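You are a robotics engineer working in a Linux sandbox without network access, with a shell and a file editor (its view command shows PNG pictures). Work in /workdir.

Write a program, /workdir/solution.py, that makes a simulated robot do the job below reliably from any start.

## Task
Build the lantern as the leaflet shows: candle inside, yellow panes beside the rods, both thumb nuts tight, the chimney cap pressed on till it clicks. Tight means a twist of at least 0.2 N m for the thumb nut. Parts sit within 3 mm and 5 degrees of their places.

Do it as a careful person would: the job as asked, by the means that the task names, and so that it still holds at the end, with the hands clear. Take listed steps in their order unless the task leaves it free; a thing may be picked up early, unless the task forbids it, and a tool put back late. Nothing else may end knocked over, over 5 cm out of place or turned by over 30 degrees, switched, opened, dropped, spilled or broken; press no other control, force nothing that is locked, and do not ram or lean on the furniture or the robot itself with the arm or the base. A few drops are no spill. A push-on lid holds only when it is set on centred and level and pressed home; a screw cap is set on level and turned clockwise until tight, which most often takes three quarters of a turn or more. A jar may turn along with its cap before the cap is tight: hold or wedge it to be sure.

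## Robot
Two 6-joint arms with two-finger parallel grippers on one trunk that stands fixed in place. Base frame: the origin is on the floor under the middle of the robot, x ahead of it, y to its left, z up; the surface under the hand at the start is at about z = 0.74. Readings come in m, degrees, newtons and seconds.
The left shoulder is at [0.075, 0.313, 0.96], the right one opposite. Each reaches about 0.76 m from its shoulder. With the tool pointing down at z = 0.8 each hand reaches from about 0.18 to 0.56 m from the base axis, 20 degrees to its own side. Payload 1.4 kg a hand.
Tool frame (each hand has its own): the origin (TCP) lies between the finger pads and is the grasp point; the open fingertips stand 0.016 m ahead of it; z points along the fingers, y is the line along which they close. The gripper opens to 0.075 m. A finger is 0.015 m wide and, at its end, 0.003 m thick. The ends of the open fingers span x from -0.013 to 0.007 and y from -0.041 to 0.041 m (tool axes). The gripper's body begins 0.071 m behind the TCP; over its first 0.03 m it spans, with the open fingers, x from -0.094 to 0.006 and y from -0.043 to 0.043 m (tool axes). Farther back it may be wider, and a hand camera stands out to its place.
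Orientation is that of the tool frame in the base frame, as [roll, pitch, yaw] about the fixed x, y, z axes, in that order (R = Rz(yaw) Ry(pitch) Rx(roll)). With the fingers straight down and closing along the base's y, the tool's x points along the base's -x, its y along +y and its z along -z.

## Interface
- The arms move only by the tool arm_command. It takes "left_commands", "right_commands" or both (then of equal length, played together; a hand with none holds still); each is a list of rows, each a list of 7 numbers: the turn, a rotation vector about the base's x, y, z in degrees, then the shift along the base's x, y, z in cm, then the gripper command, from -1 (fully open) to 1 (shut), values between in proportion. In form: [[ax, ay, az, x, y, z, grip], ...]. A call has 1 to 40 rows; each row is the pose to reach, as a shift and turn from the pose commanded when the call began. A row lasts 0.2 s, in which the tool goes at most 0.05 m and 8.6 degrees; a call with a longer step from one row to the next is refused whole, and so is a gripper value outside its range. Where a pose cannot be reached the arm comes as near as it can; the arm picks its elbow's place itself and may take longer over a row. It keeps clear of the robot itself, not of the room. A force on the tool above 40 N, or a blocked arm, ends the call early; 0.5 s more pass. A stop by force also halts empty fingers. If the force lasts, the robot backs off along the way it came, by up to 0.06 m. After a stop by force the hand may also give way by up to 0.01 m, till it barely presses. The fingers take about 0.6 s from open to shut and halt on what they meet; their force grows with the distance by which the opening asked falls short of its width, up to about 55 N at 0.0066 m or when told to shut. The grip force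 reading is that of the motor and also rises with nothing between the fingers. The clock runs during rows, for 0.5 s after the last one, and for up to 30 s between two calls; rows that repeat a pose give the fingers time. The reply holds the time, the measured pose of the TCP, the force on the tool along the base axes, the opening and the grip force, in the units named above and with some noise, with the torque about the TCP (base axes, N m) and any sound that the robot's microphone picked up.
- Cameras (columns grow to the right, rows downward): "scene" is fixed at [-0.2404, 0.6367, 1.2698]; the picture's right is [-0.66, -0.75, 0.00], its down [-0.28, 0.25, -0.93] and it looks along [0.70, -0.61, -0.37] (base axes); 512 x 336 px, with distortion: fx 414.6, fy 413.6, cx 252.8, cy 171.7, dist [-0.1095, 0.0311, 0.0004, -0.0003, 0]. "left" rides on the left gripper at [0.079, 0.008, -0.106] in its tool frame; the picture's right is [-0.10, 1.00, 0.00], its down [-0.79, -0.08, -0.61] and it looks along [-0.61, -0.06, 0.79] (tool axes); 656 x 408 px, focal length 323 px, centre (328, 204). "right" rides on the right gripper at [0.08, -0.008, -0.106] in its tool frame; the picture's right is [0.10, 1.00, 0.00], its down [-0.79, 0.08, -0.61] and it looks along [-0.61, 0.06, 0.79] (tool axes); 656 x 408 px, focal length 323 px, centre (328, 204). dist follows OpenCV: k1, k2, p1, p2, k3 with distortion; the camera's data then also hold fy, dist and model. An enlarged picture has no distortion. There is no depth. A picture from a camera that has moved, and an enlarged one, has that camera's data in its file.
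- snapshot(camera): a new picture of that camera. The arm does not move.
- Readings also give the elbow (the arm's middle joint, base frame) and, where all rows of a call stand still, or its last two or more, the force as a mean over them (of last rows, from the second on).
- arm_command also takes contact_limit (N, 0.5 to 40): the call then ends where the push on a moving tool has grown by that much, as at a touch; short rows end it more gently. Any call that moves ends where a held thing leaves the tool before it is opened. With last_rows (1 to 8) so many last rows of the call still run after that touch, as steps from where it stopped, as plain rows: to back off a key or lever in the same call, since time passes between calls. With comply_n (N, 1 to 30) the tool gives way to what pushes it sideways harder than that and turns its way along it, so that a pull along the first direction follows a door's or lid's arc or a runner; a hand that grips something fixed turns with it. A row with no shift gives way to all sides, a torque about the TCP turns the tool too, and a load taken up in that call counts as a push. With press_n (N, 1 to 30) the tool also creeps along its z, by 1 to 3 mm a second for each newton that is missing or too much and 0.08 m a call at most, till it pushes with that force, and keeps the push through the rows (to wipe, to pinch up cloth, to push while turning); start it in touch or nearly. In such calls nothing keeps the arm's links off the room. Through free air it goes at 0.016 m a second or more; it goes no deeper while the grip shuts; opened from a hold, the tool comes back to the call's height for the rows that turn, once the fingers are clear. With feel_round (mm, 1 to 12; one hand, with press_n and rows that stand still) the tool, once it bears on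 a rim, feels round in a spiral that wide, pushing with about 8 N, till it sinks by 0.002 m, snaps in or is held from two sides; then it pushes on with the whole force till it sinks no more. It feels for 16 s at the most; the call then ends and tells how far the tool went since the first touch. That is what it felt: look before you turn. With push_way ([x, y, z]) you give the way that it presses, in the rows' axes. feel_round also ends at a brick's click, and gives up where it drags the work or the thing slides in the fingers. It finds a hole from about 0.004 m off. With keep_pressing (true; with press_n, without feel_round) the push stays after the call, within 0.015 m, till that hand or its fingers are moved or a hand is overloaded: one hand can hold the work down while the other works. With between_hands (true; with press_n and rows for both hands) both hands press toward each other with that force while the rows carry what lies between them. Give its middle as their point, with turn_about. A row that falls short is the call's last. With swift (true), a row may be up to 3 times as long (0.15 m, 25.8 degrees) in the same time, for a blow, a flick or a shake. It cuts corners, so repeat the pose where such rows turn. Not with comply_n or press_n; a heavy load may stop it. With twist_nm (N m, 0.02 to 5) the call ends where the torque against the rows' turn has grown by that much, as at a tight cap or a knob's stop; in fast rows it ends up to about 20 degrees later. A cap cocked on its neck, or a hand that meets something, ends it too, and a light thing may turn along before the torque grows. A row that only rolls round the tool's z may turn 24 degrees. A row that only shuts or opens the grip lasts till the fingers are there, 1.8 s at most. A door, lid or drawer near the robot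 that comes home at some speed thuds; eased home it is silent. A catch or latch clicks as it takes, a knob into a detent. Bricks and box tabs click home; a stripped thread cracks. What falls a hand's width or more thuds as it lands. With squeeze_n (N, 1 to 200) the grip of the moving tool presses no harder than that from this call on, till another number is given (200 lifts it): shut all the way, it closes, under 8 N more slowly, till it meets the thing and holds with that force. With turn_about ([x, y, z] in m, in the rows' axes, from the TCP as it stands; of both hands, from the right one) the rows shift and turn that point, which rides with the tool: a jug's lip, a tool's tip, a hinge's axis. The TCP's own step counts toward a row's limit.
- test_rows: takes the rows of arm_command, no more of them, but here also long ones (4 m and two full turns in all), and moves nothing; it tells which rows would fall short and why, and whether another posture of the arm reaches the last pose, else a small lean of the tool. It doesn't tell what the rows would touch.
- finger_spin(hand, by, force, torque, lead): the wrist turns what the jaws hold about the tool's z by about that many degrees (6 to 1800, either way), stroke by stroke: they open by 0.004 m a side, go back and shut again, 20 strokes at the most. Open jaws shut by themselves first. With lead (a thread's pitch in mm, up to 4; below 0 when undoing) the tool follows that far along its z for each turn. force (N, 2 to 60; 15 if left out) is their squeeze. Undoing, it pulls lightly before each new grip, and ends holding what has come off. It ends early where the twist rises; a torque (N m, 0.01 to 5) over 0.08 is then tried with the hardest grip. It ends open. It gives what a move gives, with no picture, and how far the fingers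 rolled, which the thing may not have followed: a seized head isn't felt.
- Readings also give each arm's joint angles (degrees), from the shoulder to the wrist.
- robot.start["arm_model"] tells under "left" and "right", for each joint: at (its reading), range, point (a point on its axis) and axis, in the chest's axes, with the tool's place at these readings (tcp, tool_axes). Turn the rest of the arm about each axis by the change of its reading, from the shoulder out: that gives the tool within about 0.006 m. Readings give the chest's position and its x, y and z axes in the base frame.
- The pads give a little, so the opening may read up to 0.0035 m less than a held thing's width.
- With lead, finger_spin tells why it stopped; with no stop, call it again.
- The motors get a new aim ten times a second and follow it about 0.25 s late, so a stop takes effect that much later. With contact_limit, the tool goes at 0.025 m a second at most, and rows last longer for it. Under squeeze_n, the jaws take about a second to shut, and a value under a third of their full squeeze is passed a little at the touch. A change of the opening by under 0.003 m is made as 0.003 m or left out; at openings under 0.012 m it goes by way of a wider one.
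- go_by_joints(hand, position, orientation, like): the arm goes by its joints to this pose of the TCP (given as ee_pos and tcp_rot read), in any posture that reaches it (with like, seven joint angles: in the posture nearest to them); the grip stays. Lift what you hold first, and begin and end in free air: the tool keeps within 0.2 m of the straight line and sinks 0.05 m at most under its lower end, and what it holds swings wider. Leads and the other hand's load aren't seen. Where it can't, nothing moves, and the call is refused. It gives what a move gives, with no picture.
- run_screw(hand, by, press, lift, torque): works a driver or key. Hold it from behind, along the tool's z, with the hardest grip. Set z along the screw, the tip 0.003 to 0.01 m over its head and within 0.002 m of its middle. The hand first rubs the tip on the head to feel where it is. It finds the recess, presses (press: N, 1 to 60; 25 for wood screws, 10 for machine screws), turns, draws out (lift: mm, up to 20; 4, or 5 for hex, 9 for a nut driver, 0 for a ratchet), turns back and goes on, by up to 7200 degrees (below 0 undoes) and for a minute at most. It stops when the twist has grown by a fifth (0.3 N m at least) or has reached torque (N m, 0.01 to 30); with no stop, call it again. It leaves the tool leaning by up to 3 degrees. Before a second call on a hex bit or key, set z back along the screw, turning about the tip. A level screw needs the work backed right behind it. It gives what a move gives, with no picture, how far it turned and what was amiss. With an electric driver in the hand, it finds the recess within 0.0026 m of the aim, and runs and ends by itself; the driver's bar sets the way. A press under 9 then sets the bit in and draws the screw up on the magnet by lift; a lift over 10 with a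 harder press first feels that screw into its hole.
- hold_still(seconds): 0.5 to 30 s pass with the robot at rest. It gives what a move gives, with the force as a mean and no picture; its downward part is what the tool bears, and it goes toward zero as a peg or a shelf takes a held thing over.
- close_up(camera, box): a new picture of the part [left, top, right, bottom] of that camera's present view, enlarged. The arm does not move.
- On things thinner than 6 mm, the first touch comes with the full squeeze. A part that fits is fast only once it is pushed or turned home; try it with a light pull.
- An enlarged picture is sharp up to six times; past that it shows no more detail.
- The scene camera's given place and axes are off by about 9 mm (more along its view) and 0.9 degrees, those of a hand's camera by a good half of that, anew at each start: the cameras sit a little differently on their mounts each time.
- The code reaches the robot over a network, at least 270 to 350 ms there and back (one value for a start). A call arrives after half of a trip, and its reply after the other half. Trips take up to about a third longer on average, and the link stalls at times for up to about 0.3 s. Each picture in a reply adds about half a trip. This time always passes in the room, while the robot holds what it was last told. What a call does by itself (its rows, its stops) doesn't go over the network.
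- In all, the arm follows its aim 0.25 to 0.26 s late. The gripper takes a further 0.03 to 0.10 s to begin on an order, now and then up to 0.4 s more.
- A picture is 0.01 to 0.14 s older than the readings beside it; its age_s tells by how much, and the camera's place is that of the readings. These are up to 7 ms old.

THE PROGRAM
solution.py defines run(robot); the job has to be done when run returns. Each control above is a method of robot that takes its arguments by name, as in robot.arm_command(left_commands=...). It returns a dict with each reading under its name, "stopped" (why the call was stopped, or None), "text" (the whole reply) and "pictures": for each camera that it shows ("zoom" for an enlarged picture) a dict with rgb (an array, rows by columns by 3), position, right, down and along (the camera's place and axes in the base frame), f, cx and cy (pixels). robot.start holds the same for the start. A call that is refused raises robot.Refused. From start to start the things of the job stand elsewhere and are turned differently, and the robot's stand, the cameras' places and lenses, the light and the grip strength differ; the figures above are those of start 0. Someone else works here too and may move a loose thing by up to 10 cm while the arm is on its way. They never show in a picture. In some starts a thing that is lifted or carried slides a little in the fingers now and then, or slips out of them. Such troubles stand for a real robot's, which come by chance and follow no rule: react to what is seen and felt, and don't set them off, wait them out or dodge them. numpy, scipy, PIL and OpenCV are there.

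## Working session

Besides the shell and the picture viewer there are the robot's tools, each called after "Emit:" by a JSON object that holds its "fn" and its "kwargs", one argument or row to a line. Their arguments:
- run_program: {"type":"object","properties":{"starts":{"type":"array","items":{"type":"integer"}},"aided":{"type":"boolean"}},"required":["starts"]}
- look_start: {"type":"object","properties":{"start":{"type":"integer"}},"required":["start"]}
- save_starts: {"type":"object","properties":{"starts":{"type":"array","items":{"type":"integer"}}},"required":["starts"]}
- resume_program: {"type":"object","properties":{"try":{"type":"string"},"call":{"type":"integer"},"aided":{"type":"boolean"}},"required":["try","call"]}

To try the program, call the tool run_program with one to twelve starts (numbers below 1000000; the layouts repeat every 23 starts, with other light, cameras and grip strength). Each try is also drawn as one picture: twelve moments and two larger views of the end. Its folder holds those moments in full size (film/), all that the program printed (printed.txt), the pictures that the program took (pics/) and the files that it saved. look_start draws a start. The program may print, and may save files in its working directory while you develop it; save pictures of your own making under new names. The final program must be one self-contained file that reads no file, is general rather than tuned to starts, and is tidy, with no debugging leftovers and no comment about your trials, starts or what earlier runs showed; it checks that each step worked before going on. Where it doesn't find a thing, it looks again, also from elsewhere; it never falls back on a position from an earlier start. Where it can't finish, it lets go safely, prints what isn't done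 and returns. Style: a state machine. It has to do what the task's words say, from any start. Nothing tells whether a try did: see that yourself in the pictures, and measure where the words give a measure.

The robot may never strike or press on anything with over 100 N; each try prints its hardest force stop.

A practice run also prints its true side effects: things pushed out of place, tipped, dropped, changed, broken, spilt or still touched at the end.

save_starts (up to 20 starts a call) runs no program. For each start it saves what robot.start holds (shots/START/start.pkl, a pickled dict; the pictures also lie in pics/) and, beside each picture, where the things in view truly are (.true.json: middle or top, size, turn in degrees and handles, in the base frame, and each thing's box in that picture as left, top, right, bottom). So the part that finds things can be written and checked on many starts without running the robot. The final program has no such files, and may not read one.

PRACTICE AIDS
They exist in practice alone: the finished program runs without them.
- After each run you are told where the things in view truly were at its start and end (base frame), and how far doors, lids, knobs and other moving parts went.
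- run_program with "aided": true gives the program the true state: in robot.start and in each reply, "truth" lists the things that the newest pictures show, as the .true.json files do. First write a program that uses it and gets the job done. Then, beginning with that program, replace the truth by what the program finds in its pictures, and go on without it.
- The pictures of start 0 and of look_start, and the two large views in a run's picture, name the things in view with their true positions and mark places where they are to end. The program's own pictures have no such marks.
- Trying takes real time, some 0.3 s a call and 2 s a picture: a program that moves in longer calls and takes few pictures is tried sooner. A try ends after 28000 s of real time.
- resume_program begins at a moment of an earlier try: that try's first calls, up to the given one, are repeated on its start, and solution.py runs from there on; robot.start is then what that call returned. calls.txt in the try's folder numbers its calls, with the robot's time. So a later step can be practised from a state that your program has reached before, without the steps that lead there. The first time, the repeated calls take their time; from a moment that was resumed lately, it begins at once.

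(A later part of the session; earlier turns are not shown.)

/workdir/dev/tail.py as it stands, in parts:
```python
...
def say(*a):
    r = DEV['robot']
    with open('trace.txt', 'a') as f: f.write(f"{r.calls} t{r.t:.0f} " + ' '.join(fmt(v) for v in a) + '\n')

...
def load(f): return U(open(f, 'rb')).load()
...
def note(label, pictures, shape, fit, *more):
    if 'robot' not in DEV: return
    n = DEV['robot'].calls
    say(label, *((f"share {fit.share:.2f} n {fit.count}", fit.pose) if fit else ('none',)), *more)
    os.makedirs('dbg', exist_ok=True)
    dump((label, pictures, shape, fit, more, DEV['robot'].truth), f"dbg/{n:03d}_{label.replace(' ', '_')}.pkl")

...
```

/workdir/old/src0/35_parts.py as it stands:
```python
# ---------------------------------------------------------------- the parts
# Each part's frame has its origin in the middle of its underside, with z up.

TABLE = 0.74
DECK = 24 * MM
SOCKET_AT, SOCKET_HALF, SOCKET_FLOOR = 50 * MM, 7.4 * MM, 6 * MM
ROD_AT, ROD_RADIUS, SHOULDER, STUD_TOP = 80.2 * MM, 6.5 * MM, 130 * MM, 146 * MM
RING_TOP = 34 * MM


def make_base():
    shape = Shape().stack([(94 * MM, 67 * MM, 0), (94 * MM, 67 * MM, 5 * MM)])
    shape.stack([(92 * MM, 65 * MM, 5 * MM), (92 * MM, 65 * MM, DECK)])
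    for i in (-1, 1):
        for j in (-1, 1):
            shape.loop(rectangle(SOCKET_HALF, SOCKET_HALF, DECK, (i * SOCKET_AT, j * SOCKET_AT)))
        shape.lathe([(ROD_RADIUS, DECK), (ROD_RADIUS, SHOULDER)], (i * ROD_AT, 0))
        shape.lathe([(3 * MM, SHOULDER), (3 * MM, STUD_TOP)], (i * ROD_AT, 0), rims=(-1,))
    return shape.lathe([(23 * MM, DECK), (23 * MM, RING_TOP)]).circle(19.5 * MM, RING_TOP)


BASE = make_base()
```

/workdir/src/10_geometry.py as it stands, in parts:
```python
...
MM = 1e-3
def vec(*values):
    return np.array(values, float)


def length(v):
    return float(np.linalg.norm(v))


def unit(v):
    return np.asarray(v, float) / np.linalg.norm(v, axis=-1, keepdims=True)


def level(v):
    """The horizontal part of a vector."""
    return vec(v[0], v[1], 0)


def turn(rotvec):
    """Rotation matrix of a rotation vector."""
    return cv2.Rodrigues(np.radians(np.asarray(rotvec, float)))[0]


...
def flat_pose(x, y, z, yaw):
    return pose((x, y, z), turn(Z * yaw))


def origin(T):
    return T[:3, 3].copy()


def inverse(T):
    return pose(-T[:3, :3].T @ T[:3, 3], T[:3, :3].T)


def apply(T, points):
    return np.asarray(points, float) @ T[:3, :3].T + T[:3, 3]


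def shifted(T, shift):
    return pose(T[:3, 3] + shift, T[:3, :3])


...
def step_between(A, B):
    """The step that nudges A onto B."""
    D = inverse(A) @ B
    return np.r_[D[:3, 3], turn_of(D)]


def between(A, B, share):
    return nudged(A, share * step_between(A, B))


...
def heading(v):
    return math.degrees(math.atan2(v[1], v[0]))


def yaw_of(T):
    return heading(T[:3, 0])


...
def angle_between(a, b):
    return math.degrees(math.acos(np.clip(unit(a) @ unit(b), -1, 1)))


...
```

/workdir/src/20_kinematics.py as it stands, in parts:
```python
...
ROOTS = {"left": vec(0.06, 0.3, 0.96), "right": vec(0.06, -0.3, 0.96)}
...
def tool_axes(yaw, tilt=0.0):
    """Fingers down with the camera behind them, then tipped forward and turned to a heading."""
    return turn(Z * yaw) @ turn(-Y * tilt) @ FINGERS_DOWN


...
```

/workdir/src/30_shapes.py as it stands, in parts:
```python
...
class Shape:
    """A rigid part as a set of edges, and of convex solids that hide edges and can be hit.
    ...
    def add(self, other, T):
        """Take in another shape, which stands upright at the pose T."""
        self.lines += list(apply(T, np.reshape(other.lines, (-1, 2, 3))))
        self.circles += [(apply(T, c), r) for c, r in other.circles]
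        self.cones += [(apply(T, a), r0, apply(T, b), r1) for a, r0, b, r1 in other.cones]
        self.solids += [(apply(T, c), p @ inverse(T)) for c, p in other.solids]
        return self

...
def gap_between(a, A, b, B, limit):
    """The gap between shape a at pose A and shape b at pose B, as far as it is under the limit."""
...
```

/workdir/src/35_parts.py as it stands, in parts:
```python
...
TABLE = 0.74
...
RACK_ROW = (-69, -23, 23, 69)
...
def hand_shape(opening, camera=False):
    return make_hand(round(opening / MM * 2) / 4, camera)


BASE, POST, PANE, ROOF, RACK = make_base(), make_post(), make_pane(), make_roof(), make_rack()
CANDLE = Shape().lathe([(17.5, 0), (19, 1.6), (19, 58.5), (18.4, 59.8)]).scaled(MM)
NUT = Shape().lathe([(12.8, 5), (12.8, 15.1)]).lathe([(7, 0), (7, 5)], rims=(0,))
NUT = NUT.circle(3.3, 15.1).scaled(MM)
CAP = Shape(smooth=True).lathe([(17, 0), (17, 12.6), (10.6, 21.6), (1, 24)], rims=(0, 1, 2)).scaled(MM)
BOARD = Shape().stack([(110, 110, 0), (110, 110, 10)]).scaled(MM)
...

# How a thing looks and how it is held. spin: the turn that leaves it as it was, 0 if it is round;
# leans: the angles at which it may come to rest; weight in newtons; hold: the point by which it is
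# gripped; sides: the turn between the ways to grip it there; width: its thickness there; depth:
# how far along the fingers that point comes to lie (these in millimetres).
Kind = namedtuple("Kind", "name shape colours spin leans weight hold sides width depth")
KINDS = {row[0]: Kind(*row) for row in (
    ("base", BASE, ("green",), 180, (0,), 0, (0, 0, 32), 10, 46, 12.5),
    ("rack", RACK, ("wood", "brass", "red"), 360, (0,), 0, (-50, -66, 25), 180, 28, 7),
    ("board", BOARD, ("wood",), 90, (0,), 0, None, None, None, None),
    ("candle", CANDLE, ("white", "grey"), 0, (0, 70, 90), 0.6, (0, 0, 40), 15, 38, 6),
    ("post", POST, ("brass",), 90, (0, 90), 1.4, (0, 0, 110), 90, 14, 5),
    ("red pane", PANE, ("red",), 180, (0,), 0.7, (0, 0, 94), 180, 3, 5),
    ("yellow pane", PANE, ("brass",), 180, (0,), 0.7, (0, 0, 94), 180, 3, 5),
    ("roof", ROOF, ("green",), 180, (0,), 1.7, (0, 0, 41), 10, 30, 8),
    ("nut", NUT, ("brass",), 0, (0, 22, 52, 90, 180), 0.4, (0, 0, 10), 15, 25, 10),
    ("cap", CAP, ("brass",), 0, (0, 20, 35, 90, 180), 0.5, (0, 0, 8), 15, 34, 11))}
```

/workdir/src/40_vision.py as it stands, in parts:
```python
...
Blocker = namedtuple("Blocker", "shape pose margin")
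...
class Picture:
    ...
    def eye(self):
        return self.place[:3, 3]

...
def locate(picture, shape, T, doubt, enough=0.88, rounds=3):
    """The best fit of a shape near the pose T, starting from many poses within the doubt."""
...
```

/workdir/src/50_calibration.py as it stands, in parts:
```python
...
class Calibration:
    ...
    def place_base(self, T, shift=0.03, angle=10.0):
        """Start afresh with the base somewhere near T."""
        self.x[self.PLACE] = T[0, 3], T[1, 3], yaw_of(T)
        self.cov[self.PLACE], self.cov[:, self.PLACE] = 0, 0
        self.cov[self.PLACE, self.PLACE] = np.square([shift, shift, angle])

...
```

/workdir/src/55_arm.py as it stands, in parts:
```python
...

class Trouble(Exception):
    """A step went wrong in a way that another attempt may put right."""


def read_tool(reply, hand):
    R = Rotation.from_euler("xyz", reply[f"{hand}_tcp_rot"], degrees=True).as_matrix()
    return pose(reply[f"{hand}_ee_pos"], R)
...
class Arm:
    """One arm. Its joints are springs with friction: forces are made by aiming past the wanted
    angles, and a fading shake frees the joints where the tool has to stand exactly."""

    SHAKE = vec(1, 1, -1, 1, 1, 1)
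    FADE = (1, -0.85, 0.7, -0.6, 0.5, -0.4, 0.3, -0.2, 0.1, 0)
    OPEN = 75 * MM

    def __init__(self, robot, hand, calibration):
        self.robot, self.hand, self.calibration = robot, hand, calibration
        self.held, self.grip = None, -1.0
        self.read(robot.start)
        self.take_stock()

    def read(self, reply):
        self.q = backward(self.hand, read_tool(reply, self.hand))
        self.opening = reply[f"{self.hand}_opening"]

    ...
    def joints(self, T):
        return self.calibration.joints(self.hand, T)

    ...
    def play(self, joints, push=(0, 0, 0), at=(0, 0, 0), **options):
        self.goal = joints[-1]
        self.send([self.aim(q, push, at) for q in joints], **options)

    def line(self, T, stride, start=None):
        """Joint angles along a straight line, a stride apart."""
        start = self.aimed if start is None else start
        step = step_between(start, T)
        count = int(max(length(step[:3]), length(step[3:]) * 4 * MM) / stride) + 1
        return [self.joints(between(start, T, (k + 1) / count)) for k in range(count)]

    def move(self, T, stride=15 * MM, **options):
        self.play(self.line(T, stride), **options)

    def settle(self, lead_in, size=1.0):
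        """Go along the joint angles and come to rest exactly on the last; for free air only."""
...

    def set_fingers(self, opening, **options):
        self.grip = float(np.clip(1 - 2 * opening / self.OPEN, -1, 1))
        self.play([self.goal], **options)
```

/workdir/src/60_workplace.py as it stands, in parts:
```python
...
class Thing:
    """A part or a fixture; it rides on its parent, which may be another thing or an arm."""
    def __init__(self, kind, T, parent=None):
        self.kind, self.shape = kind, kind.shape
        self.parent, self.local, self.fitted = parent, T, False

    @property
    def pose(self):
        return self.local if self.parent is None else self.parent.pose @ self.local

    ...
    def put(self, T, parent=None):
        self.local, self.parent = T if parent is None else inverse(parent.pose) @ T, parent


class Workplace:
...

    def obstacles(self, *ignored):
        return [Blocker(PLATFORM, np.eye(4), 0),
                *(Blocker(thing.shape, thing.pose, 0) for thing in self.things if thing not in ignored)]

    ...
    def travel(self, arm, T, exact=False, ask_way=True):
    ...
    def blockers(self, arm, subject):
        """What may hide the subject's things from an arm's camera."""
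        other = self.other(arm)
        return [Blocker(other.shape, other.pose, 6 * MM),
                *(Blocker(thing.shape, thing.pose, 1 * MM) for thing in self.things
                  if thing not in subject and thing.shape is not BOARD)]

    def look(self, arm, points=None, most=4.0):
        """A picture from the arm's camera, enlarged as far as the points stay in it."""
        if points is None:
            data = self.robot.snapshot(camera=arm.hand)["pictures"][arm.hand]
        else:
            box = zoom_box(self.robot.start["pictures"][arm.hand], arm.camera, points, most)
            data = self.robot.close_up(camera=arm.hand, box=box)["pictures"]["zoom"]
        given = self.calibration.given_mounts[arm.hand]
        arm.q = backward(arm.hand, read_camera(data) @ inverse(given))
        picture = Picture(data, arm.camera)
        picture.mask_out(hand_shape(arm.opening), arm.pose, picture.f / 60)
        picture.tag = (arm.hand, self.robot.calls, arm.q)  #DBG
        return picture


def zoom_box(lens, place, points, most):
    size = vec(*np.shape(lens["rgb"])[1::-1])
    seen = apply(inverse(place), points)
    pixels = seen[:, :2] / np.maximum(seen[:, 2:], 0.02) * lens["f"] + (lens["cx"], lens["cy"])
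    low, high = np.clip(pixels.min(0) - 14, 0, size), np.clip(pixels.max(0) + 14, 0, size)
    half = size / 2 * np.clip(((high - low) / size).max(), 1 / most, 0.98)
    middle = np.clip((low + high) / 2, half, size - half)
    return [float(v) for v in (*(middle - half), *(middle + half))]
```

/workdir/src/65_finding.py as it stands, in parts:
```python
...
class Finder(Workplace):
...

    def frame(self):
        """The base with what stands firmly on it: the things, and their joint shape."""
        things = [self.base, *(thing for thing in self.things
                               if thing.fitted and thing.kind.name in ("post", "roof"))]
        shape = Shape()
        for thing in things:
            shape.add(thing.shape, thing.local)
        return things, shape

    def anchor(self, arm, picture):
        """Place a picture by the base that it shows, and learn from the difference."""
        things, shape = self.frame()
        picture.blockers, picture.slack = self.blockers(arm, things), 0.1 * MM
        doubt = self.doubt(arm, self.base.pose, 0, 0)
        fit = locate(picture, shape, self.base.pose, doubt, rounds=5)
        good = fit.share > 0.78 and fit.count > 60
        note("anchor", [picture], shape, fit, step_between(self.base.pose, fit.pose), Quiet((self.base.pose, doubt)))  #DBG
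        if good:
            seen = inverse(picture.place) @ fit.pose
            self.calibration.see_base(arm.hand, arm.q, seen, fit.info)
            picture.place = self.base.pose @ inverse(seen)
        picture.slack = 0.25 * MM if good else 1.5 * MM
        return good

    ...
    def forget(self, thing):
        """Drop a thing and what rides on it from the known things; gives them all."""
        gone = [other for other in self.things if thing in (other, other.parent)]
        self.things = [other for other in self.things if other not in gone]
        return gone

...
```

```bash
cd /workdir && cat tmp/layouts.txt | head -60; cat runs/015_start0/trace.txt; cat shots/0/pics/*scene*.true.json | head -80; ls runs/015_start0 runs/015_start0/ck; tail -5 runs/015_start0/replies.txt
```

```text
--- 0 [0.2365, 0.4901, 0.9651] [0.3169, -0.1086, 0.9654] [0.0001, 0.0, 0.9598] [-0.2404  0.6367  1.2698]
   chimney cap [0.479, -0.353, 0.757] [0.034, 0.034, 0.024] 7.0 22
   lantern base [0.486, 0.076, 0.813] [0.188, 0.134, 0.146] -106.0 0
   lantern roof [0.603, -0.239, 0.781] [0.188, 0.134, 0.062] -95.0 0
   pillar candle [0.371, -0.104, 0.77] [0.038, 0.038, 0.06] -67.0 0
   square parts board [0.568, -0.236, 0.745] [0.22, 0.22, 0.01] -95.0 0
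   teal t-shirt [0.503, 0.589, 0.772] None None None
   thumb nut [0.39, -0.193, 0.747] [0.026, 0.026, 0.015] 150.0 0
   thumb nut [0.491, -0.257, 0.757] [0.026, 0.026, 0.015] 85.0 0
   gro [0.453, 0.258] -90.0 gro [0.499, 0.258] -90.0 gro [0.545, 0.258] -90.0 gro [0.591, 0.258] -90.0 red [0.543, 0.364] -90.0 red [0.589, 0.364] -90.0 yel [0.454, 0.364] -90.0 yel [0.5, 0.364] -90.0
--- 1 [0.238, 0.4917, 0.9645] [0.3208, -0.0901, 0.9648] [-0.0001, -0.0001, 0.9599] [ 0.2016 -0.8988  1.1265]
   chimney cap [0.446, -0.32, 0.758] [0.034, 0.034, 0.024] 8.0 25
   lantern base [0.475, 0.079, 0.813] [0.188, 0.134, 0.146] -76.0 0
   lantern roof [0.632, -0.312, 0.781] [0.188, 0.134, 0.062] -157.0 0
   pillar candle [0.4, -0.108, 0.77] [0.038, 0.038, 0.06] -123.0 0
   square parts board [0.565, -0.227, 0.745] [0.22, 0.22, 0.01] -88.0 0
   teal t-shirt [0.503, 0.589, 0.772] None None None
   thumb nut [0.491, -0.256, 0.757] [0.026, 0.026, 0.015] 92.0 0
   thumb nut [0.503, -0.176, 0.757] [0.026, 0.026, 0.015] 30.0 0
   gro [0.441, 0.264] -98.0 gro [0.486, 0.258] -98.0 gro [0.532, 0.251] -98.0 gro [0.577, 0.245] -98.0 red [0.545, 0.356] -98.0 red [0.591, 0.35] -98.0 yel [0.457, 0.369] -98.0 yel [0.503, 0.363] -98.0
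--- 2 [0.2599, 0.4632, 0.9908] [0.3051, -0.138, 1.0121] [-0.0001, 0.0, 0.9601] [ 0.1141 -0.8396  1.1901]
   chimney cap [0.494, -0.414, 0.752] [0.034, 0.034, 0.024] 11.0 0
   lantern base [0.494, 0.018, 0.813] [0.188, 0.134, 0.146] -111.0 0
   lantern roof [0.646, -0.326, 0.781] [0.188, 0.134, 0.062] 176.0 0
   pillar candle [0.415, -0.225, 0.77] [0.038, 0.038, 0.06] 141.0 0
   square parts board [0.56, -0.26, 0.745] [0.22, 0.22, 0.01] -90.0 0
   teal t-shirt [0.503, 0.539, 0.772] None None None
   thumb nut [0.485, -0.287, 0.757] [0.026, 0.026, 0.015] 90.0 0
   thumb nut [0.501, -0.243, 0.757] [0.026, 0.026, 0.015] 38.0 0
   gro [0.466, 0.182] -81.0 gro [0.512, 0.189] -81.0 gro [0.557, 0.197] -81.0 gro [0.603, 0.204] -81.0 red [0.539, 0.301] -81.0 red [0.584, 0.308] -81.0 yel [0.451, 0.287] -81.0 yel [0.497, 0.294] -81.0
--- 3 [0.2479, 0.4861, 0.9999] [0.3091, -0.1192, 0.9655] [-0.0, -0.0001, 0.96] [0.2474 0.9036 1.2772]
   chimney cap [0.489, -0.341, 0.752] [0.034, 0.034, 0.024] -132.0 0
   lantern base [0.466, 0.041, 0.813] [0.188, 0.134, 0.146] -108.0 0
   lantern roof [0.644, -0.244, 0.781] [0.188, 0.134, 0.062] 98.0 0
   pillar candle [0.524, -0.171, 0.78] [0.038, 0.038, 0.06] 169.0 0
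   square parts board [0.55, -0.202, 0.745] [0.22, 0.22, 0.01] -88.0 0
   teal t-shirt [0.503, 0.589, 0.772] None None None
   thumb nut [0.419, -0.193, 0.747] [0.026, 0.026, 0.015] 139.0 0
   thumb nut [0.476, -0.232, 0.757] [0.026, 0.026, 0.015] 92.0 0
   gro [0.482, 0.251] -91.0 gro [0.528, 0.251] -91.0 gro [0.574, 0.25] -91.0 gro [0.62, 0.25] -91.0 red [0.573, 0.356] -91.0 red [0.619, 0.356] -91.0 yel [0.484, 0.357] -91.0 yel [0.53, 0.356] -91.0
--- 4 [0.2227, 0.5067, 0.9652] [0.292, -0.4158, 0.963] [0.0001, 0.0, 0.9599] [0.1284 0.1947 1.8139]
   chimney cap [0.471, -0.319, 0.752] [0.034, 0.034, 0.024] 44.0 0
   lantern base [0.464, 0.115, 0.813] [0.188, 0.134, 0.146] -102.0 0
   lantern roof [0.626, -0.247, 0.781] [0.188, 0.134, 0.062] -57.0 0
   pillar candle [0.401, -0.082, 0.77] [0.038, 0.038, 0.06] 16.0 0
   striped cloth [0.477, -0.465, 0.761] None None None
   teal t-shirt [0.503, 0.639, 0.772] None None None
   thumb nut [0.459, -0.099, 0.757] [0.026, 0.026, 0.015] -152.0 0
   thumb nut [0.485, -0.187, 0.757] [0.026, 0.026, 0.015] 90.0 0
   gro [0.461, 0.29] -93.0 gro [0.507, 0.288] -93.0 gro [0.553, 0.286] -93.0 gro [0.598, 0.283] -93.0 red [0.556, 0.392] -93.0 red [0.602, 0.389] -93.0 yel [0.467, 0.396] -93.0 yel [0.513, 0.394] -93.0
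--- 5 [0.1972, 0.5238, 1.028] [0.3029, -0.3858, 0.9637] [-0.0, -0.0, 0.96] [-0.0307  0.8918  1.1003]
   chimney cap [0.466, -0.255, 0.752] [0.034, 0.034, 0.024] 95.0 0
   lantern base [0.505, 0.171, 0.813] [0.188, 0.134, 0.146] -76.0 0
   lantern roof [0.595, -0.11, 0.781] [0.188, 0.134, 0.062] -90.0 0
   pillar candle [0.397, 0.013, 0.77] [0.038, 0.038, 0.06] 74.0 0
   striped cloth [0.477, -0.415, 0.761] None None None
   teal t-shirt [0.503, 0.689, 0.772] None None None
   thumb nut [0.383, -0.076, 0.747] [0.026, 0.026, 0.015] -153.0 0
   thumb nut [0.485, -0.137, 0.757] [0.026, 0.026, 0.015] 90.0 0
   gro [0.43, 0.381] -108.0 gro [0.473, 0.366] -108.0 gro [0.517, 0.352] -108.0 gro [0.561, 0.337] -108.0 red [0.549, 0.453] -108.0 red [0.593, 0.439] -108.0 yel [0.465, 0.481] -108.0 yel [0.508, 0.467] -108.0
1 t0 fingers share 0.93 n 156 [[ 4.6  2.2 -5.9] yaw -0.2 lean 0.4]
2 t0 fingers share 0.98 n 144 [[-2.9 -1.2 -0.6] yaw 0.2 lean 0.3]
5 t7 large base share 0.91 n 352 [[502.4  97.3 773. ] yaw 74.7 lean 4.3]
5 t7 anchor share 0.91 n 352 [[501.9  96.9 773.3] yaw 74.6 lean 4.3] [-35.99  25.14  33.31  -3.22  -2.86  -0.11] 
7 t15 anchor share 0.94 n 583 [[480.4  83.9 735.9] yaw 74.9 lean 0.3] [ 1.64  1.18 -4.05  0.03 -0.33  0.39] 
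9 t18 anchor share 0.96 n 651 [[479.6  75.9 739.6] yaw 74.4 lean 0.4] [-2.75 -1.87 -0.45 -0.1   0.37 -0.21] 
11 t22 anchor share 0.97 n 455 [[480.8  79.5 741. ] yaw 74.3 lean 0.3] [ 1.17 -0.87  0.96  0.02 -0.34 -0.08] 
13 t24 anchor share 0.94 n 613 [[479.6  78.7 740.3] yaw 74.4 lean 0.1] [ 0.6   0.72  0.32 -0.06 -0.04  0.15] 
16 t31 anchor share 0.98 n 696 [[491.3  72.1 747.4] yaw 75.4 lean 1.4] [ -2.7  -12.53   7.43  -1.35   0.23   1.13] 
18 t34 anchor share 0.96 n 595 [[481.1  77.8 739.9] yaw 74.3 lean 0.3] [ 1.53 -0.08 -0.14  0.18 -0.29  0.1 ] 
20 t38 anchor share 0.96 n 644 [[480.7  75.4 740.1] yaw 74.1 lean 0.1] [-0.52  0.14  0.08 -0.08  0.05 -0.04] 
22 t41 anchor share 0.97 n 637 [[481.7  77.2 740.6] yaw 74.3 lean 0.1] [ 1.54 -0.44  0.62 -0.09 -0.01  0.26] 
25 t46 large rack share 0.87 n 589 [[517.8 324.5 738.7] yaw 0.3 lean 0.3]
27 t58 large roof share 0.88 n 218 [[ 599.4 -238.7  749. ] yaw 85.5 lean 0.2]
28 t58 large board share 0.99 n 108 [[ 565.2 -235.9  738.3] yaw -4.5 lean 0.1]
33 t66 identify nut share 0.95 n 262 [[ 384.  -193.8  741.7] yaw 0.0 lean 0.3]  [(0.98, 'nut', 0), (0.94, 'nut', 0), (0.7, 'nut', 180), (0.4, 'nut', 52), (0.34, 'nut', 31)]
33 t66 found nut [[ 384.  -193.8  741.7] yaw 0.0 lean 0.3]
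37 t75 identify cap share 0.86 n 257 [[ 471.1 -352.2  751.4] yaw -88.8 lean 21.8]  [(0.86, 'cap', 22), (0.86, 'cap', 22), (0.67, 'cap', 30), (0.58, 'cap', 0), (0.57, 'cap', 92)]
37 t75 found cap [[ 471.1 -352.2  751.4] yaw -100.5 lean 21.8]
41 t83 identify nut share 0.97 n 264 [[ 485.1 -258.8  751. ] yaw -0.0 lean 0.5]  [(1.0, 'nut', 0), (0.97, 'nut', 1), (0.74, 'nut', 180), (0.51, 'nut', 30), (0.47, 'cap', 89)]
41 t83 found nut [[ 485.1 -258.8  751. ] yaw -0.0 lean 0.5]
45 t92 identify candle share 0.90 n 355 [[ 364.9 -103.8  740.3] yaw -1.3 lean 0.4]  [(0.93, 'candle', 0), (0.31, 'candle', 68), (0.14, 'candle', 85), (0.11, 'candle', 86), (0.1, 'candle', 74)]
45 t92 wick 0.7846354 0.3 [[ 364.9 -103.8  740.3] yaw -1.3 lean 0.4]
45 t92 found candle [[ 364.9 -103.8  740.3] yaw -1.3 lean 0.4]
45 t92 ===== surveyed
{"time_s": 0.0, "things": [{"name": "lantern base", "centre": [0.486, 0.076, 0.813], "size": [0.188, 0.134, 0.146], "yaw": -106.0, "tilt": 0, "foot_top_z": [0.74, 0.886], "box": [185, 180, 252, 249]}, {"name": "grooved post", "centre": [0.591, 0.258, 0.812], "size": [0.014, 0.014, 0.124], "yaw": -90.0, "tilt": 0, "foot_top_z": [0.75, 0.874], "box": [133, 185, 146, 225]}, {"name": "grooved post", "centre": [0.545, 0.258, 0.812], "size": [0.014, 0.014, 0.124], "yaw": -90.0, "tilt": 0, "foot_top_z": [0.75, 0.874], "box": [142, 191, 155, 234]}, {"name": "grooved post", "centre": [0.499, 0.258, 0.812], "size": [0.014, 0.014, 0.124], "yaw": -90.0, "tilt": 0, "foot_top_z": [0.75, 0.874], "box": [153, 198, 166, 242]}, {"name": "grooved post", "centre": [0.453, 0.258, 0.812], "size": [0.014, 0.014, 0.124], "yaw": -90.0, "tilt": 0, "foot_top_z": [0.75, 0.874], "box": [164, 205, 176, 251]}, {"name": "red glass pane", "centre": [0.589, 0.364, 0.802], "size": [0.093, 0.003, 0.105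], "yaw": -90.0, "tilt": 2, "foot_top_z": [0.75, 0.855], "box": [75, 210, 108, 256]}, {"name": "red glass pane", "centre": [0.543, 0.364, 0.802], "size": [0.093, 0.003, 0.105], "yaw": -90.0, "tilt": 2, "foot_top_z": [0.75, 0.855], "box": [82, 214, 111, 265]}, {"name": "yellow glass pane", "centre": [0.5, 0.364, 0.802], "size": [0.093, 0.003, 0.105], "yaw": -90.0, "tilt": 2, "foot_top_z": [0.75, 0.855], "box": [89, 221, 135, 275]}, {"name": "yellow glass pane", "centre": [0.454, 0.364, 0.802], "size": [0.093, 0.003, 0.105], "yaw": -90.0, "tilt": 2, "foot_top_z": [0.75, 0.855], "box": [99, 224, 149, 287]}, {"name": "pillar candle", "centre": [0.371, -0.104, 0.77], "size": [0.038, 0.038, 0.06], "yaw": -67.0, "tilt": 0, "foot_top_z": [0.74, 0.8], "box": [303, 196, 319, 224]}, {"name": "lantern roof", "centre": [0.603, -0.239, 0.781], "size": [0.188, 0.134, 0.062], "yaw": -95.0, "tilt": 0, "foot_top_z": [0.75, 0.812], "box": [247, 166, 320, 183]}, {"name": "thumb nut", "centre": [0.39, -0.193, 0.747], "size": [0.026, 0.026, 0.015], "yaw": 150.0, "tilt": 0, "foot_top_z": [0.74, 0.755], "box": [322, 200, 332, 208]}, {"name": "thumb nut", "centre": [0.491, -0.257, 0.757], "size": [0.026, 0.026, 0.015], "yaw": 85.0, "tilt": 0, "foot_top_z": [0.75, 0.765], "box": [310, 180, 319, 187]}, {"name": "chimney cap", "centre": [0.479, -0.353, 0.757], "size": [0.034, 0.034, 0.024], "yaw": 7.0, "tilt": 22, "foot_top_z": [0.739, 0.776], "box": [331, 172, 343, 181]}, {"name": "teal t-shirt", "centre": [0.503, 0.589, 0.772], "corners": [[0.402, 0.64, 0.744], [0.55, 0.472, 0.748], [0.602, 0.555, 0.742], [0.432, 0.689, 0.744]], "top_z": 0.851, "own_corners": [[0.424, 0.585, 0.741], [0.496, 0.593, 0.741], [0.552, 0.491, 0.741], [0.448, 0.666, 0.741]], "lies_open": 0.2, "neck": [0.587, 0.567, 0.745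], "box": [-17, 262, 67, 348]}, {"name": "square parts board", "centre": [0.568, -0.236, 0.745], "size": [0.22, 0.22, 0.01], "yaw": -95.0, "tilt": 0, "foot_top_z": [0.74, 0.75], "box": [241, 164, 341, 201]}]}runs/015_start0:
calls.txt
ck
dbg
film
film.png
pics
printed.txt
replies.txt
solution.py
trace.txt

runs/015_start0/ck:
45.pkl
#41 close_up {'camera': 'right', 'box': [225.7522200296018, 53.703312234951646, 413.18079145817325, 170.2747408063802]} 3.50 times; it has an f, cx and cy of its own
#42 arm_command {'right_commands': 12} t: 89.0 | left_ee_pos: [0.2871, 0.2386, 1.0556] | left_tcp_rot: [-179.5, 27.5, 173.6] | left_force: [1.0, 0.3, 0.9] | left_moment: [0.0, 0.05, 0.0] | left_opening: 0.075 | left_gripper_force: 0.0 | left_joint angles: [16.3, -21.0, 0.0, 105.6, 68.1, 94.0, 8.8] | right_ee_pos: [0.3432, -0.1032, 0.8947] | right_tcp_rot: [179.5, 18.0, -147.1] | right_force: [-5.3, -5.9, -2.8] | right_moment: [0.04, -0.11, -0.12] | right_opening: 0.075 | right_gripper_force: 0.0 | right_joint angles: [34.6, 11.8, 0.0, 110.9, 39.4, 90.1, 1.6]
#43 close_up {'camera': 'right', 'box': [210.28146899997904, 39.54736912647874, 411.76994399293295, 164.8633718659989]} 3.25 times; it has an f, cx and cy of its own
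#44 arm_command {'right_commands': 8} t: 91.9 | left_ee_pos: [0.2871, 0.2386, 1.0556] | left_tcp_rot: [-179.5, 27.5, 173.6] | left_force: [1.5, 0.0, 0.5] | left_moment: [0.01, 0.01, -0.02] | left_opening: 0.075 | left_gripper_force: 0.1 | left_joint angles: [16.3, -21.0, 0.0, 105.6, 68.1, 94.0, 8.8] | right_ee_pos: [0.3325, -0.1581, 0.8761] | right_tcp_rot: [-176.9, 40.8, -114.9] | right_force: [2.9, 3.1, 1.1] | right_moment: [-0.03, 0.11, -0.1] | right_opening: 0.075 | right_gripper_force: 0.0 | right_joint angles: [18.4, -6.8, 0.0, 141.4, 12.7, 64.0, -37.9]
#45 close_up {'camera': 'right', 'box': [225.96097039072782, 48.31278805991267, 413.38954181929927, 164.88421663134125]} 3.50 times; it has an f, cx and cy of its own
```

View /workdir/start0/pics/000_scene.png

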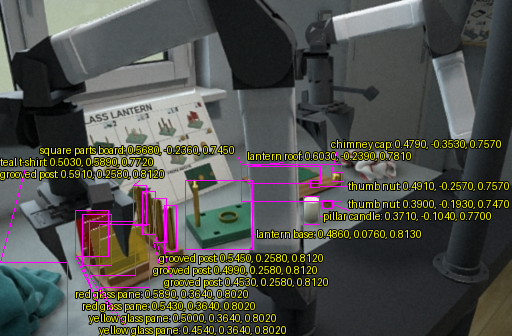

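```bash
cd /workdir && python3 - <<'E'
import re
def sub(f,a,b,n=1):
    s=open(f).read(); assert s.count(a)>=1,(f,a); open(f,'w').write(s.replace(a,b) if n==0 else s.replace(a,b,n))
# lens kept in the arm
sub('src/55_arm.py','''        self.held, self.grip = None, -1.0
''','''        self.held, self.grip = None, -1.0
        data = robot.start["pictures"][hand]
        self.lens = Lens(vec(*np.shape(data["rgb"])[1::-1]), data["f"], vec(data["cx"], data["cy"]))
''')
sub('src/55_arm.py','''class Trouble(Exception):
    """A step went wrong in a way that another attempt may put right."""
''','''class Trouble(Exception):
    """A step went wrong in a way that another attempt may put right."""


Lens = namedtuple("Lens", "size f centre")
''')
sub('src/60_workplace.py','zoom_box(self.robot.start["pictures"][arm.hand], arm.camera, points, most)','zoom_box(arm.lens, arm.camera, points, most)')
sub('src/60_workplace.py','''    size = vec(*np.shape(lens["rgb"])[1::-1])
    seen = apply(inverse(place), points)
    pixels = seen[:, :2] / np.maximum(seen[:, 2:], 0.02) * lens["f"] + (lens["cx"], lens["cy"])
''','''    size, seen = lens.size, apply(inverse(place), points)
    pixels = seen[:, :2] / np.maximum(seen[:, 2:], 0.02) * lens.f + lens.centre
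''')
sub('src/60_workplace.py','''        self.parent, self.local, self.fitted = parent, T, False
''','''        self.parent, self.local, self.fitted, self.lost = parent, T, False, False
''')
sub('src/60_workplace.py','''    def obstacles(self, *ignored):''','''    def group(self, thing):
        """A thing with all that rides on it."""
        return [other for other in self.things if thing in (other, other.parent)]

    def obstacles(self, *ignored):''')
s=open('src/65_finding.py').read()
a=s.index('    def frame(self):'); b=s.index('    def anchor(self')
s=s[:a]+'''    def frame(self, thing):
        """A thing with what stands firmly on it: the things, and their joint shape."""
        things = [thing, *(other for other in self.group(thing)
                           if other is not thing and other.shape in (POST, ROOF))]
        shape = Shape(thing.shape.smooth)
        for other in things:
            shape.add(other.shape, np.eye(4) if other is thing else other.local)
        return things, shape

'''+s[b:]
s=s.replace('self.frame()','self.frame(self.base)')
s=s.replace('''        gone = [other for other in self.things if thing in (other, other.parent)]
''','''        gone = self.group(thing)
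''')
open('src/65_finding.py','w').write(s)
E
cat > src/70_handling.py <<'E'
# ---------------------------------------------------------------- handling things

HOVER, LIFT = 45 * MM, 35 * MM
TILTS = (0, 10, -10, 20, -20, 30, -30, 45, -45, 60, -60, 75, -75, 90, -90, 120, -120, 135, -135)

# grip: the tool's pose in the thing's frame; end: the pose that the thing is taken to.
Plan = namedtuple("Plan", "arm grip end")


def grips(kind, tilts):
    """The ways to hold a thing, best first: a cost, and the grips that its symmetry makes alike."""
    period, found = kind.spin or kind.sides, []
    for tilt, shallower, first in itertools.product(tilts, (0, 4), range(0, period, kind.sides)):
        turns = [tool_axes(side, tilt) for side in range(first, 360, period)]
        alike = [pose((kind.hold - R[:, 2] * (kind.depth + shallower)) * MM, R) for R in turns]
        found.append(((tilt / 25) ** 2 + shallower, alike))
    return sorted(found, key=lambda entry: entry[0])


def wide_for(kind):
    """The opening with which the fingers go round a thing."""
    return min(Arm.OPEN, (kind.width + 22) * MM)


def narrow_for(kind):
    """The opening with which the fingers leave a thing."""
    return (kind.width + 12) * MM


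def backed(T, distance=HOVER):
    return T @ pose(-Z * distance)


def rise(T, height):
    return shifted(T, Z * height)


class Handler(Finder):
    """Takes hold of things, carries them and slides them over the table."""

    def strain(self, arm, T, opening, obstacles, lift=0.0):
        """How awkward it is to hold something with the tool at T and to lift it from there;
        infinite if the arm or the room does not allow it."""
        poses, room, gap = [T, backed(T), rise(T, lift)], math.inf, 12 * MM
        for P in poses:
            room = min(room, arm.room(P))
            if room < 3:
                return math.inf
        for P in poses:
            gap = self.gap([(hand_shape(opening, True), np.eye(4))], P, obstacles, gap)
            if gap < 1.5 * MM:
                return math.inf
        return 16 / room + 10 * MM / gap + (arm.joints(T)[5] / 90) ** 2

    def plan(self, thing, target, arms, tilts=TILTS, lift=LIFT):
        """The best way to take a thing to the target in one grip, or None."""
        kind, here = thing.kind, self.obstacles()
        there = [*self.obstacles(thing), Blocker(thing.shape, target, 0)]
        best, least = None, math.inf
        for (cost, alike), arm in itertools.product(grips(kind, tilts), arms):
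            if cost + 2 > least:
                break
            first = [self.strain(arm, thing.pose @ G, wide_for(kind), here, LIFT) for G in alike]
            if cost + min(first) < least:
                last = [self.strain(arm, target @ G, narrow_for(kind), there, lift) for G in alike]
                if cost + min(first) + min(last) < least:
                    grip, least = alike[np.argmin(first)], cost + min(first) + min(last)
                    best = Plan(arm, grip, target @ alike[np.argmin(last)] @ inverse(grip))
        return best

    def sweeps(self, thing, way):
        """The things that one would brush by sliding a thing through these poses."""
        return [other for other in self.things if other not in self.group(thing) and any(
            gap_between(thing.shape, T, other.shape, other.pose, 15 * MM) < 15 * MM for T in way)]

    def plan_slide(self, thing, target, arms):
        """The best way to slide a thing to the target, or None."""
        others, best, least = self.obstacles(*self.group(thing)), None, math.inf
        stages = []
        for T in (thing.pose, target, between(thing.pose, target, 0.5)):
            carried = T @ inverse(thing.pose)
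            stages.append((T, others + [Blocker(part.shape, carried @ part.pose, 0)
                                        for part in self.group(thing)]))
        for cost, alike in grips(thing.kind, (0, 10, 20, 30, 40)):
            for G, arm in itertools.product(alike, arms):
                total = cost
                for T, obstacles in stages:
                    if total < least:
                        total += self.strain(arm, T @ G, wide_for(thing.kind), obstacles) / 2
                if total < least:
                    best, least = Plan(arm, G, target), total
        return best

    def refresh(self, arm, thing):
        """Look at a thing, or at what it stands in, and put its pose right; tells if it is there."""
        whole = thing.parent if thing.parent in self.things else thing
        things, shape = self.frame(whole)
        picture = self.look(arm, apply(whole.pose, shape.corners), 3)
        if whole is self.base:
            return self.anchor(arm, picture)
        picture.blockers = self.blockers(arm, things)
        doubt = self.doubt(arm, whole.pose, vec(3, 3, 0.5) * MM, vec(0.5, 0.5, 2))
        fit = locate(picture, shape, whole.pose, doubt, enough=0.8)
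        note(f"refresh {whole.kind.name}", [picture], shape, fit, step_between(whole.pose, fit.pose))  #DBG
        if fit.share < 0.68 or fit.count < 30:
            return False
        whole.put(fit.pose)
        return True

    def take_hold(self, thing, plan):
        arm, kind = plan.arm, thing.kind
        arm.grip = arm.grip_for(wide_for(kind))
        self.travel(arm, backed(thing.pose @ plan.grip), exact=True)
        if not self.refresh(arm, thing):
            thing.lost = True
            raise Trouble(f"the {kind.name} is not where it was")
        T = thing.pose @ plan.grip
        above = backed(T, HOVER - 10 * MM)
        arm.settle([*arm.line(above, 10 * MM), *arm.line(T, 10 * MM, above)], Arm.GENTLY)
        say("at grasp", step_between(T, arm.pose))  #DBG
        arm.shut(kind.squeeze)
        say("shut", arm.opening, step_between(T, arm.pose))  #DBG
        if not -4 < arm.opening / MM - kind.width < 3:
            self.let_go(arm, kind)
            thing.lost = True
            raise Trouble(f"the fingers missed the {kind.name}")

    def let_go(self, arm, kind):
        """Take the strain off what the fingers hold, open them and draw back."""
        arm.play([arm.q] * 2)
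        arm.held = None
        arm.set_fingers(narrow_for(kind))
        arm.move(backed(arm.aimed), 8 * MM)

    def pick_up(self, thing, plan):
        arm = plan.arm
        self.take_hold(thing, plan)
        thing.put(arm.pose @ centred(thing.kind, inverse(arm.pose) @ thing.pose, inverse(plan.grip)), arm)
        arm.held = thing
        arm.move(rise(arm.aimed, LIFT), 7 * MM)

    def slide(self, thing, plan):
        """Slide a thing over the table, pulling as hard as its friction turns out to need."""
        arm, force = plan.arm, 3.0
        self.take_hold(thing, plan)
        local = inverse(arm.pose) @ thing.pose
        end, middle = plan.end @ inverse(local), origin(local)
        for _ in range(6):
            start = arm.pose
            way = level(apply(end, middle) - apply(start, middle))
            say("slide", way * 1e3, force, step_between(end, start))  #DBG
            if length(way) < 4 * MM and length(step_between(start, end)[3:]) < 3:
                break
            arm.play(arm.line(end, 8 * MM, start), unit(way) * force - Z, middle)
            left = level(apply(end, middle) - apply(arm.pose, middle)) @ unit(way)
            force = min(force + 120 * left, 12)
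        T = arm.pose @ local
        T = flat_pose(*T[:2, 3], thing.pose[2, 3], yaw_of(T))
        if thing is self.base:
            self.calibration.place_base(T, 4 * MM, 3)
        else:
            thing.put(T)
        self.let_go(arm, thing.kind)
        if not self.refresh(arm, thing):
            thing.lost = True
            raise Trouble(f"the {thing.kind.name} did not come along")


def centred(kind, found, planned):
    """Where a thing comes to lie in the tool's frame as the fingers shut on it."""
    point = apply(found, vec(*kind.hold) * MM) * (1, 0, 1)
    return pose(point - planned[:3, :3] @ kind.hold * MM, planned[:3, :3])
E
python3 - <<'E'
def sub(f,a,b,n=1):
    s=open(f).read(); assert s.count(a)>=1,(f,a); open(f,'w').write(s.replace(a,b) if n==0 else s.replace(a,b,n))
sub('/workdir/src/55_arm.py','''    def set_fingers(self, opening, **options):
        self.grip = float(np.clip(1 - 2 * opening / self.OPEN, -1, 1))
        self.play([self.goal], **options)
''','''    def grip_for(self, opening):
        return float(np.clip(1 - 2 * opening / self.OPEN, -1, 1))

    def set_fingers(self, opening, **options):
        self.grip = self.grip_for(opening)
        self.play([self.goal], **options)

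    def shut(self, squeeze):
        self.set_fingers(0, squeeze_n=squeeze)
        self.play([self.goal] * 2)
''')
sub('/workdir/src/55_arm.py','''    OPEN = 75 * MM
''','''    GENTLY = 0.5
    OPEN = 75 * MM
''')
s=open('/workdir/src/35_parts.py').read()
a=s.index('# How a thing looks')
s=s[:a]+'''# How a thing looks and how it is held. spin: the turn that leaves it as it was, 0 if it is round;
# leans: the angles at which it may come to rest; weight and squeeze in newtons; hold: the point by
# which it is gripped; sides: the turn between the ways to grip it there; width: its thickness
# there; depth: how far along the fingers that point comes to lie (these in millimetres).
Kind = namedtuple("Kind", "name shape colours spin leans weight squeeze hold sides width depth")
KINDS = {row[0]: Kind(*row) for row in (
    ("base", BASE, ("green",), 180, (0,), 0, 200, (0, 0, 32), 10, 46, 10.5),
    ("rack", RACK, ("wood", "brass", "red"), 360, (0,), 0, 200, (-46, -66, 25), 180, 28, 7),
    ("board", BOARD, ("wood",), 90, (0,), 0, None, None, None, None, None),
    ("candle", CANDLE, ("white", "grey"), 0, (0, 70, 90), 0.6, 25, (0, 0, 40), 15, 38, 6),
    ("post", POST, ("brass",), 90, (0, 90), 1.4, 200, (0, 0, 110), 90, 14, 5),
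    ("red pane", PANE, ("red",), 180, (0,), 0.7, 25, (0, 0, 94), 180, 3, 5),
    ("yellow pane", PANE, ("brass",), 180, (0,), 0.7, 25, (0, 0, 94), 180, 3, 5),
    ("roof", ROOF, ("green",), 180, (0,), 1.7, 200, (0, 0, 41), 10, 30, 8),
    ("nut", NUT, ("brass",), 0, (0, 22, 52, 90, 180), 0.4, 30, (0, 0, 10), 15, 25, 10),
    ("cap", CAP, ("brass",), 0, (0, 20, 35, 90, 180), 0.5, 30, (0, 0, 8), 15, 34, 11))}
'''
open('/workdir/src/35_parts.py','w').write(s)
E
cat > dev/lay.py <<'E'
"""layouts from the true files, as a Handler with a stub robot"""
from base import *
class Stub:
    def __init__(s,st): s.start=st; s.calls=0
def truths(n):
    out=[]
    for f in sorted(glob.glob(f'/workdir/shots/{n}/pics/*.true.json')):
        for t in json.load(open(f))['things']:
            if not any(t['name']==o['name'] and length(np.subtract(t['centre'],o['centre']))<0.004 for o in out): out.append(t)
    return out
def world(n,cls=None):
    st=pickle.load(open(f'/workdir/shots/{n}/start.pkl','rb')); w=(cls or Handler)(Stub(st)); ts=truths(n)
    g=lambda k:[t for t in ts if k in t['name']]
    b=g('lantern base')[0]; w.things.append(Thing(KINDS['base'],np.eye(4),w.calibration)); w.calibration.place_base(flat_pose(*b['centre'][:2],TABLE,b['yaw']))
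    posts=np.array(sorted(t['centre'] for t in g('grooved post'))); yaw=heading(posts[-1]-posts[0]); R=turn(Z*yaw)
    assert len(posts)==4,n
    c=posts.mean(0)+R[:,1]*.066
    rack=Thing(KINDS['rack'],flat_pose(c[0],c[1],TABLE,yaw)); w.things.append(rack)
    for x in RACK_ROW:
        w.things.append(Thing(KINDS['post'], pose(vec(x, -66, 10) * MM), rack))
        w.things.append(Thing(KINDS['red pane' if x > 0 else 'yellow pane'], flat_pose(x * MM, 40 * MM, 10 * MM, 90), rack))
    for k,nm in (('lantern roof','roof'),('parts board','board'),('thumb nut','nut'),('chimney cap','cap'),('candle','candle')):
        for t in g(k):
            kind=KINDS[nm]; R=turn(Z*t['yaw'])@turn(Y*t['tilt'])
            w.things.append(Thing(kind,pose(t['centre']-R@kind.shape.middle,R)))
    for arm in w.arms:
        arm.q=arm.goal=arm.joints(pose((0.29, ROOTS[arm.hand][1], 1.04), tool_axes(0, 20)))
    w.ts=ts
    return w
E
cat > dev/f1.py <<'E'
from lay import *
WORK=flat_pose(.31,0,TABLE,-45)
def desc(p,th):
    if not p: return 'NONE'
    T=th.pose@p.grip; E=p.end@p.grip
    return f"{p.arm.hand[0]} tilt {angle_between(p.grip[:3,2],-Z):.0f} yaw {heading(-T[:3,0]):.0f}->{heading(-E[:3,0]):.0f} room {p.arm.room(T):.0f},{p.arm.room(E):.0f}"
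for n in range(23):
    w=world(n); b=w.base; t0=time.time()
    mid=flat_pose(.325,b.pose[1,3],TABLE,yaw_of(b.pose))
    way=[between(b.pose,mid,s) for s in np.linspace(0,1,8)]+[between(mid,WORK,s) for s in np.linspace(0,1,8)]
    sw=[t.kind.name for t in w.sweeps(b,way)]
    direct=[t.kind.name for t in w.sweeps(b,[between(b.pose,WORK,s) for s in np.linspace(0,1,12)])]
    for t in w.sweeps(b,way):
        if t.kind.name in('candle','nut','cap'): w.things.remove(t)
    p0=desc(w.plan_slide(b,WORK,w.arms),b)
    p1=desc(w.plan_slide(b,mid,w.arms),b); w.calibration.place_base(mid)
    p2=desc(w.plan_slide(b,WORK,w.arms),b)
    print(n,sw,direct,'|',p0,'|',p1,'|',p2,f'{time.time()-t0:.1f}s')
E
cd dev && python3 f1.py
```

```text
0 ['candle'] ['candle'] | l tilt 10 yaw -36->25 room 35,44 | l tilt 10 yaw -36->-36 room 35,36 | l tilt 0 yaw -46->15 room 46,43 7.0s
1 [] [] | l tilt 0 yaw 4->35 room 19,38 | l tilt 0 yaw 4->4 room 19,46 | l tilt 0 yaw -16->15 room 46,43 7.5s
2 [] [] | l tilt 10 yaw -41->25 room 11,44 | l tilt 10 yaw -41->-41 room 11,48 | r tilt 0 yaw 9->75 room 36,39 6.8s
3 [] [] | l tilt 10 yaw -38->25 room 35,44 | l tilt 10 yaw -38->-38 room 35,43 | l tilt 0 yaw -48->15 room 42,43 7.1s
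4 ['candle'] ['candle'] | l tilt 0 yaw -42->15 room 28,43 | l tilt 0 yaw -32->-32 room 28,42 | l tilt 0 yaw -42->15 room 42,43 6.5s
5 ['nut', 'candle'] ['nut', 'candle'] | l tilt 0 yaw -16->15 room 20,43 | l tilt 0 yaw -16->-16 room 20,34 | l tilt 0 yaw -16->15 room 34,43 5.7s
6 [] [] | r tilt 20 yaw 39->55 room 37,36 | l tilt 20 yaw -41->-41 room 36,39 | r tilt 0 yaw 39->55 room 37,39 7.2s
7 [] [] | l tilt 10 yaw -6->25 room 29,44 | l tilt 10 yaw -6->-6 room 29,41 | r tilt 0 yaw 34->65 room 29,39 7.0s
8 [] [] | r tilt 10 yaw 24->55 room 25,50 | r tilt 10 yaw 24->24 room 25,37 | r tilt 0 yaw 34->65 room 45,39 6.5s
9 [] [] | r tilt 10 yaw -9->55 room 26,50 | r tilt 10 yaw -9->-9 room 26,47 | r tilt 0 yaw 11->75 room 41,39 7.3s
10 [] [] | l tilt 10 yaw -54->25 room 11,44 | l tilt 10 yaw -34->-34 room 11,51 | r tilt 0 yaw -4->75 room 39,39 7.0s
11 [] [] | r tilt 10 yaw 21->55 room 21,50 | r tilt 10 yaw 21->21 room 21,42 | r tilt 0 yaw 31->65 room 43,39 7.3s
12 ['candle'] ['candle'] | l tilt 0 yaw -137->-105 room 17,42 | l tilt 10 yaw -7->-7 room 17,47 | r tilt 0 yaw 33->65 room 34,39 7.5s
13 [] [] | r tilt 10 yaw 8->55 room 32,50 | r tilt 10 yaw 8->8 room 32,45 | r tilt 0 yaw 28->75 room 41,39 7.6s
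14 ['candle'] ['candle'] | r tilt 10 yaw 0->55 room 29,50 | r tilt 10 yaw 0->0 room 29,37 | r tilt 0 yaw 20->75 room 46,39 6.6s
15 [] [] | r tilt 0 yaw -35->25 room 20,39 | r tilt 10 yaw -5->-5 room 31,47 | r tilt 0 yaw 15->75 room 41,39 7.9s
16 [] ['candle'] | l tilt 10 yaw -9->25 room 17,44 | l tilt 10 yaw -9->-9 room 17,43 | r tilt 0 yaw 31->65 room 30,39 6.7s
17 ['candle'] ['candle'] | l tilt 0 yaw -18->15 room 30,43 | l tilt 0 yaw -18->-18 room 30,37 | l tilt 0 yaw -18->15 room 37,43 5.9s
18 [] [] | r tilt 0 yaw -38->15 room 23,40 | r tilt 10 yaw 2->2 room 33,40 | r tilt 0 yaw 22->75 room 44,39 7.1s
19 [] [] | r tilt 10 yaw 15->55 room 21,50 | r tilt 10 yaw 15->15 room 21,46 | r tilt 0 yaw 25->65 room 41,39 7.1s
20 [] [] | l tilt 10 yaw -27->25 room 28,44 | l tilt 10 yaw -27->-27 room 28,43 | r tilt 0 yaw 23->75 room 32,39 7.9s
21 ['candle'] ['candle'] | r tilt 10 yaw 8->55 room 13,50 | r tilt 10 yaw 8->8 room 13,43 | r tilt 0 yaw 28->75 room 42,39 6.8s
22 [] ['candle'] | l tilt 10 yaw -14->25 room 30,44 | l tilt 10 yaw -14->-14 room 30,38 | l tilt 0 yaw -24->15 room 45,43 7.1s
```

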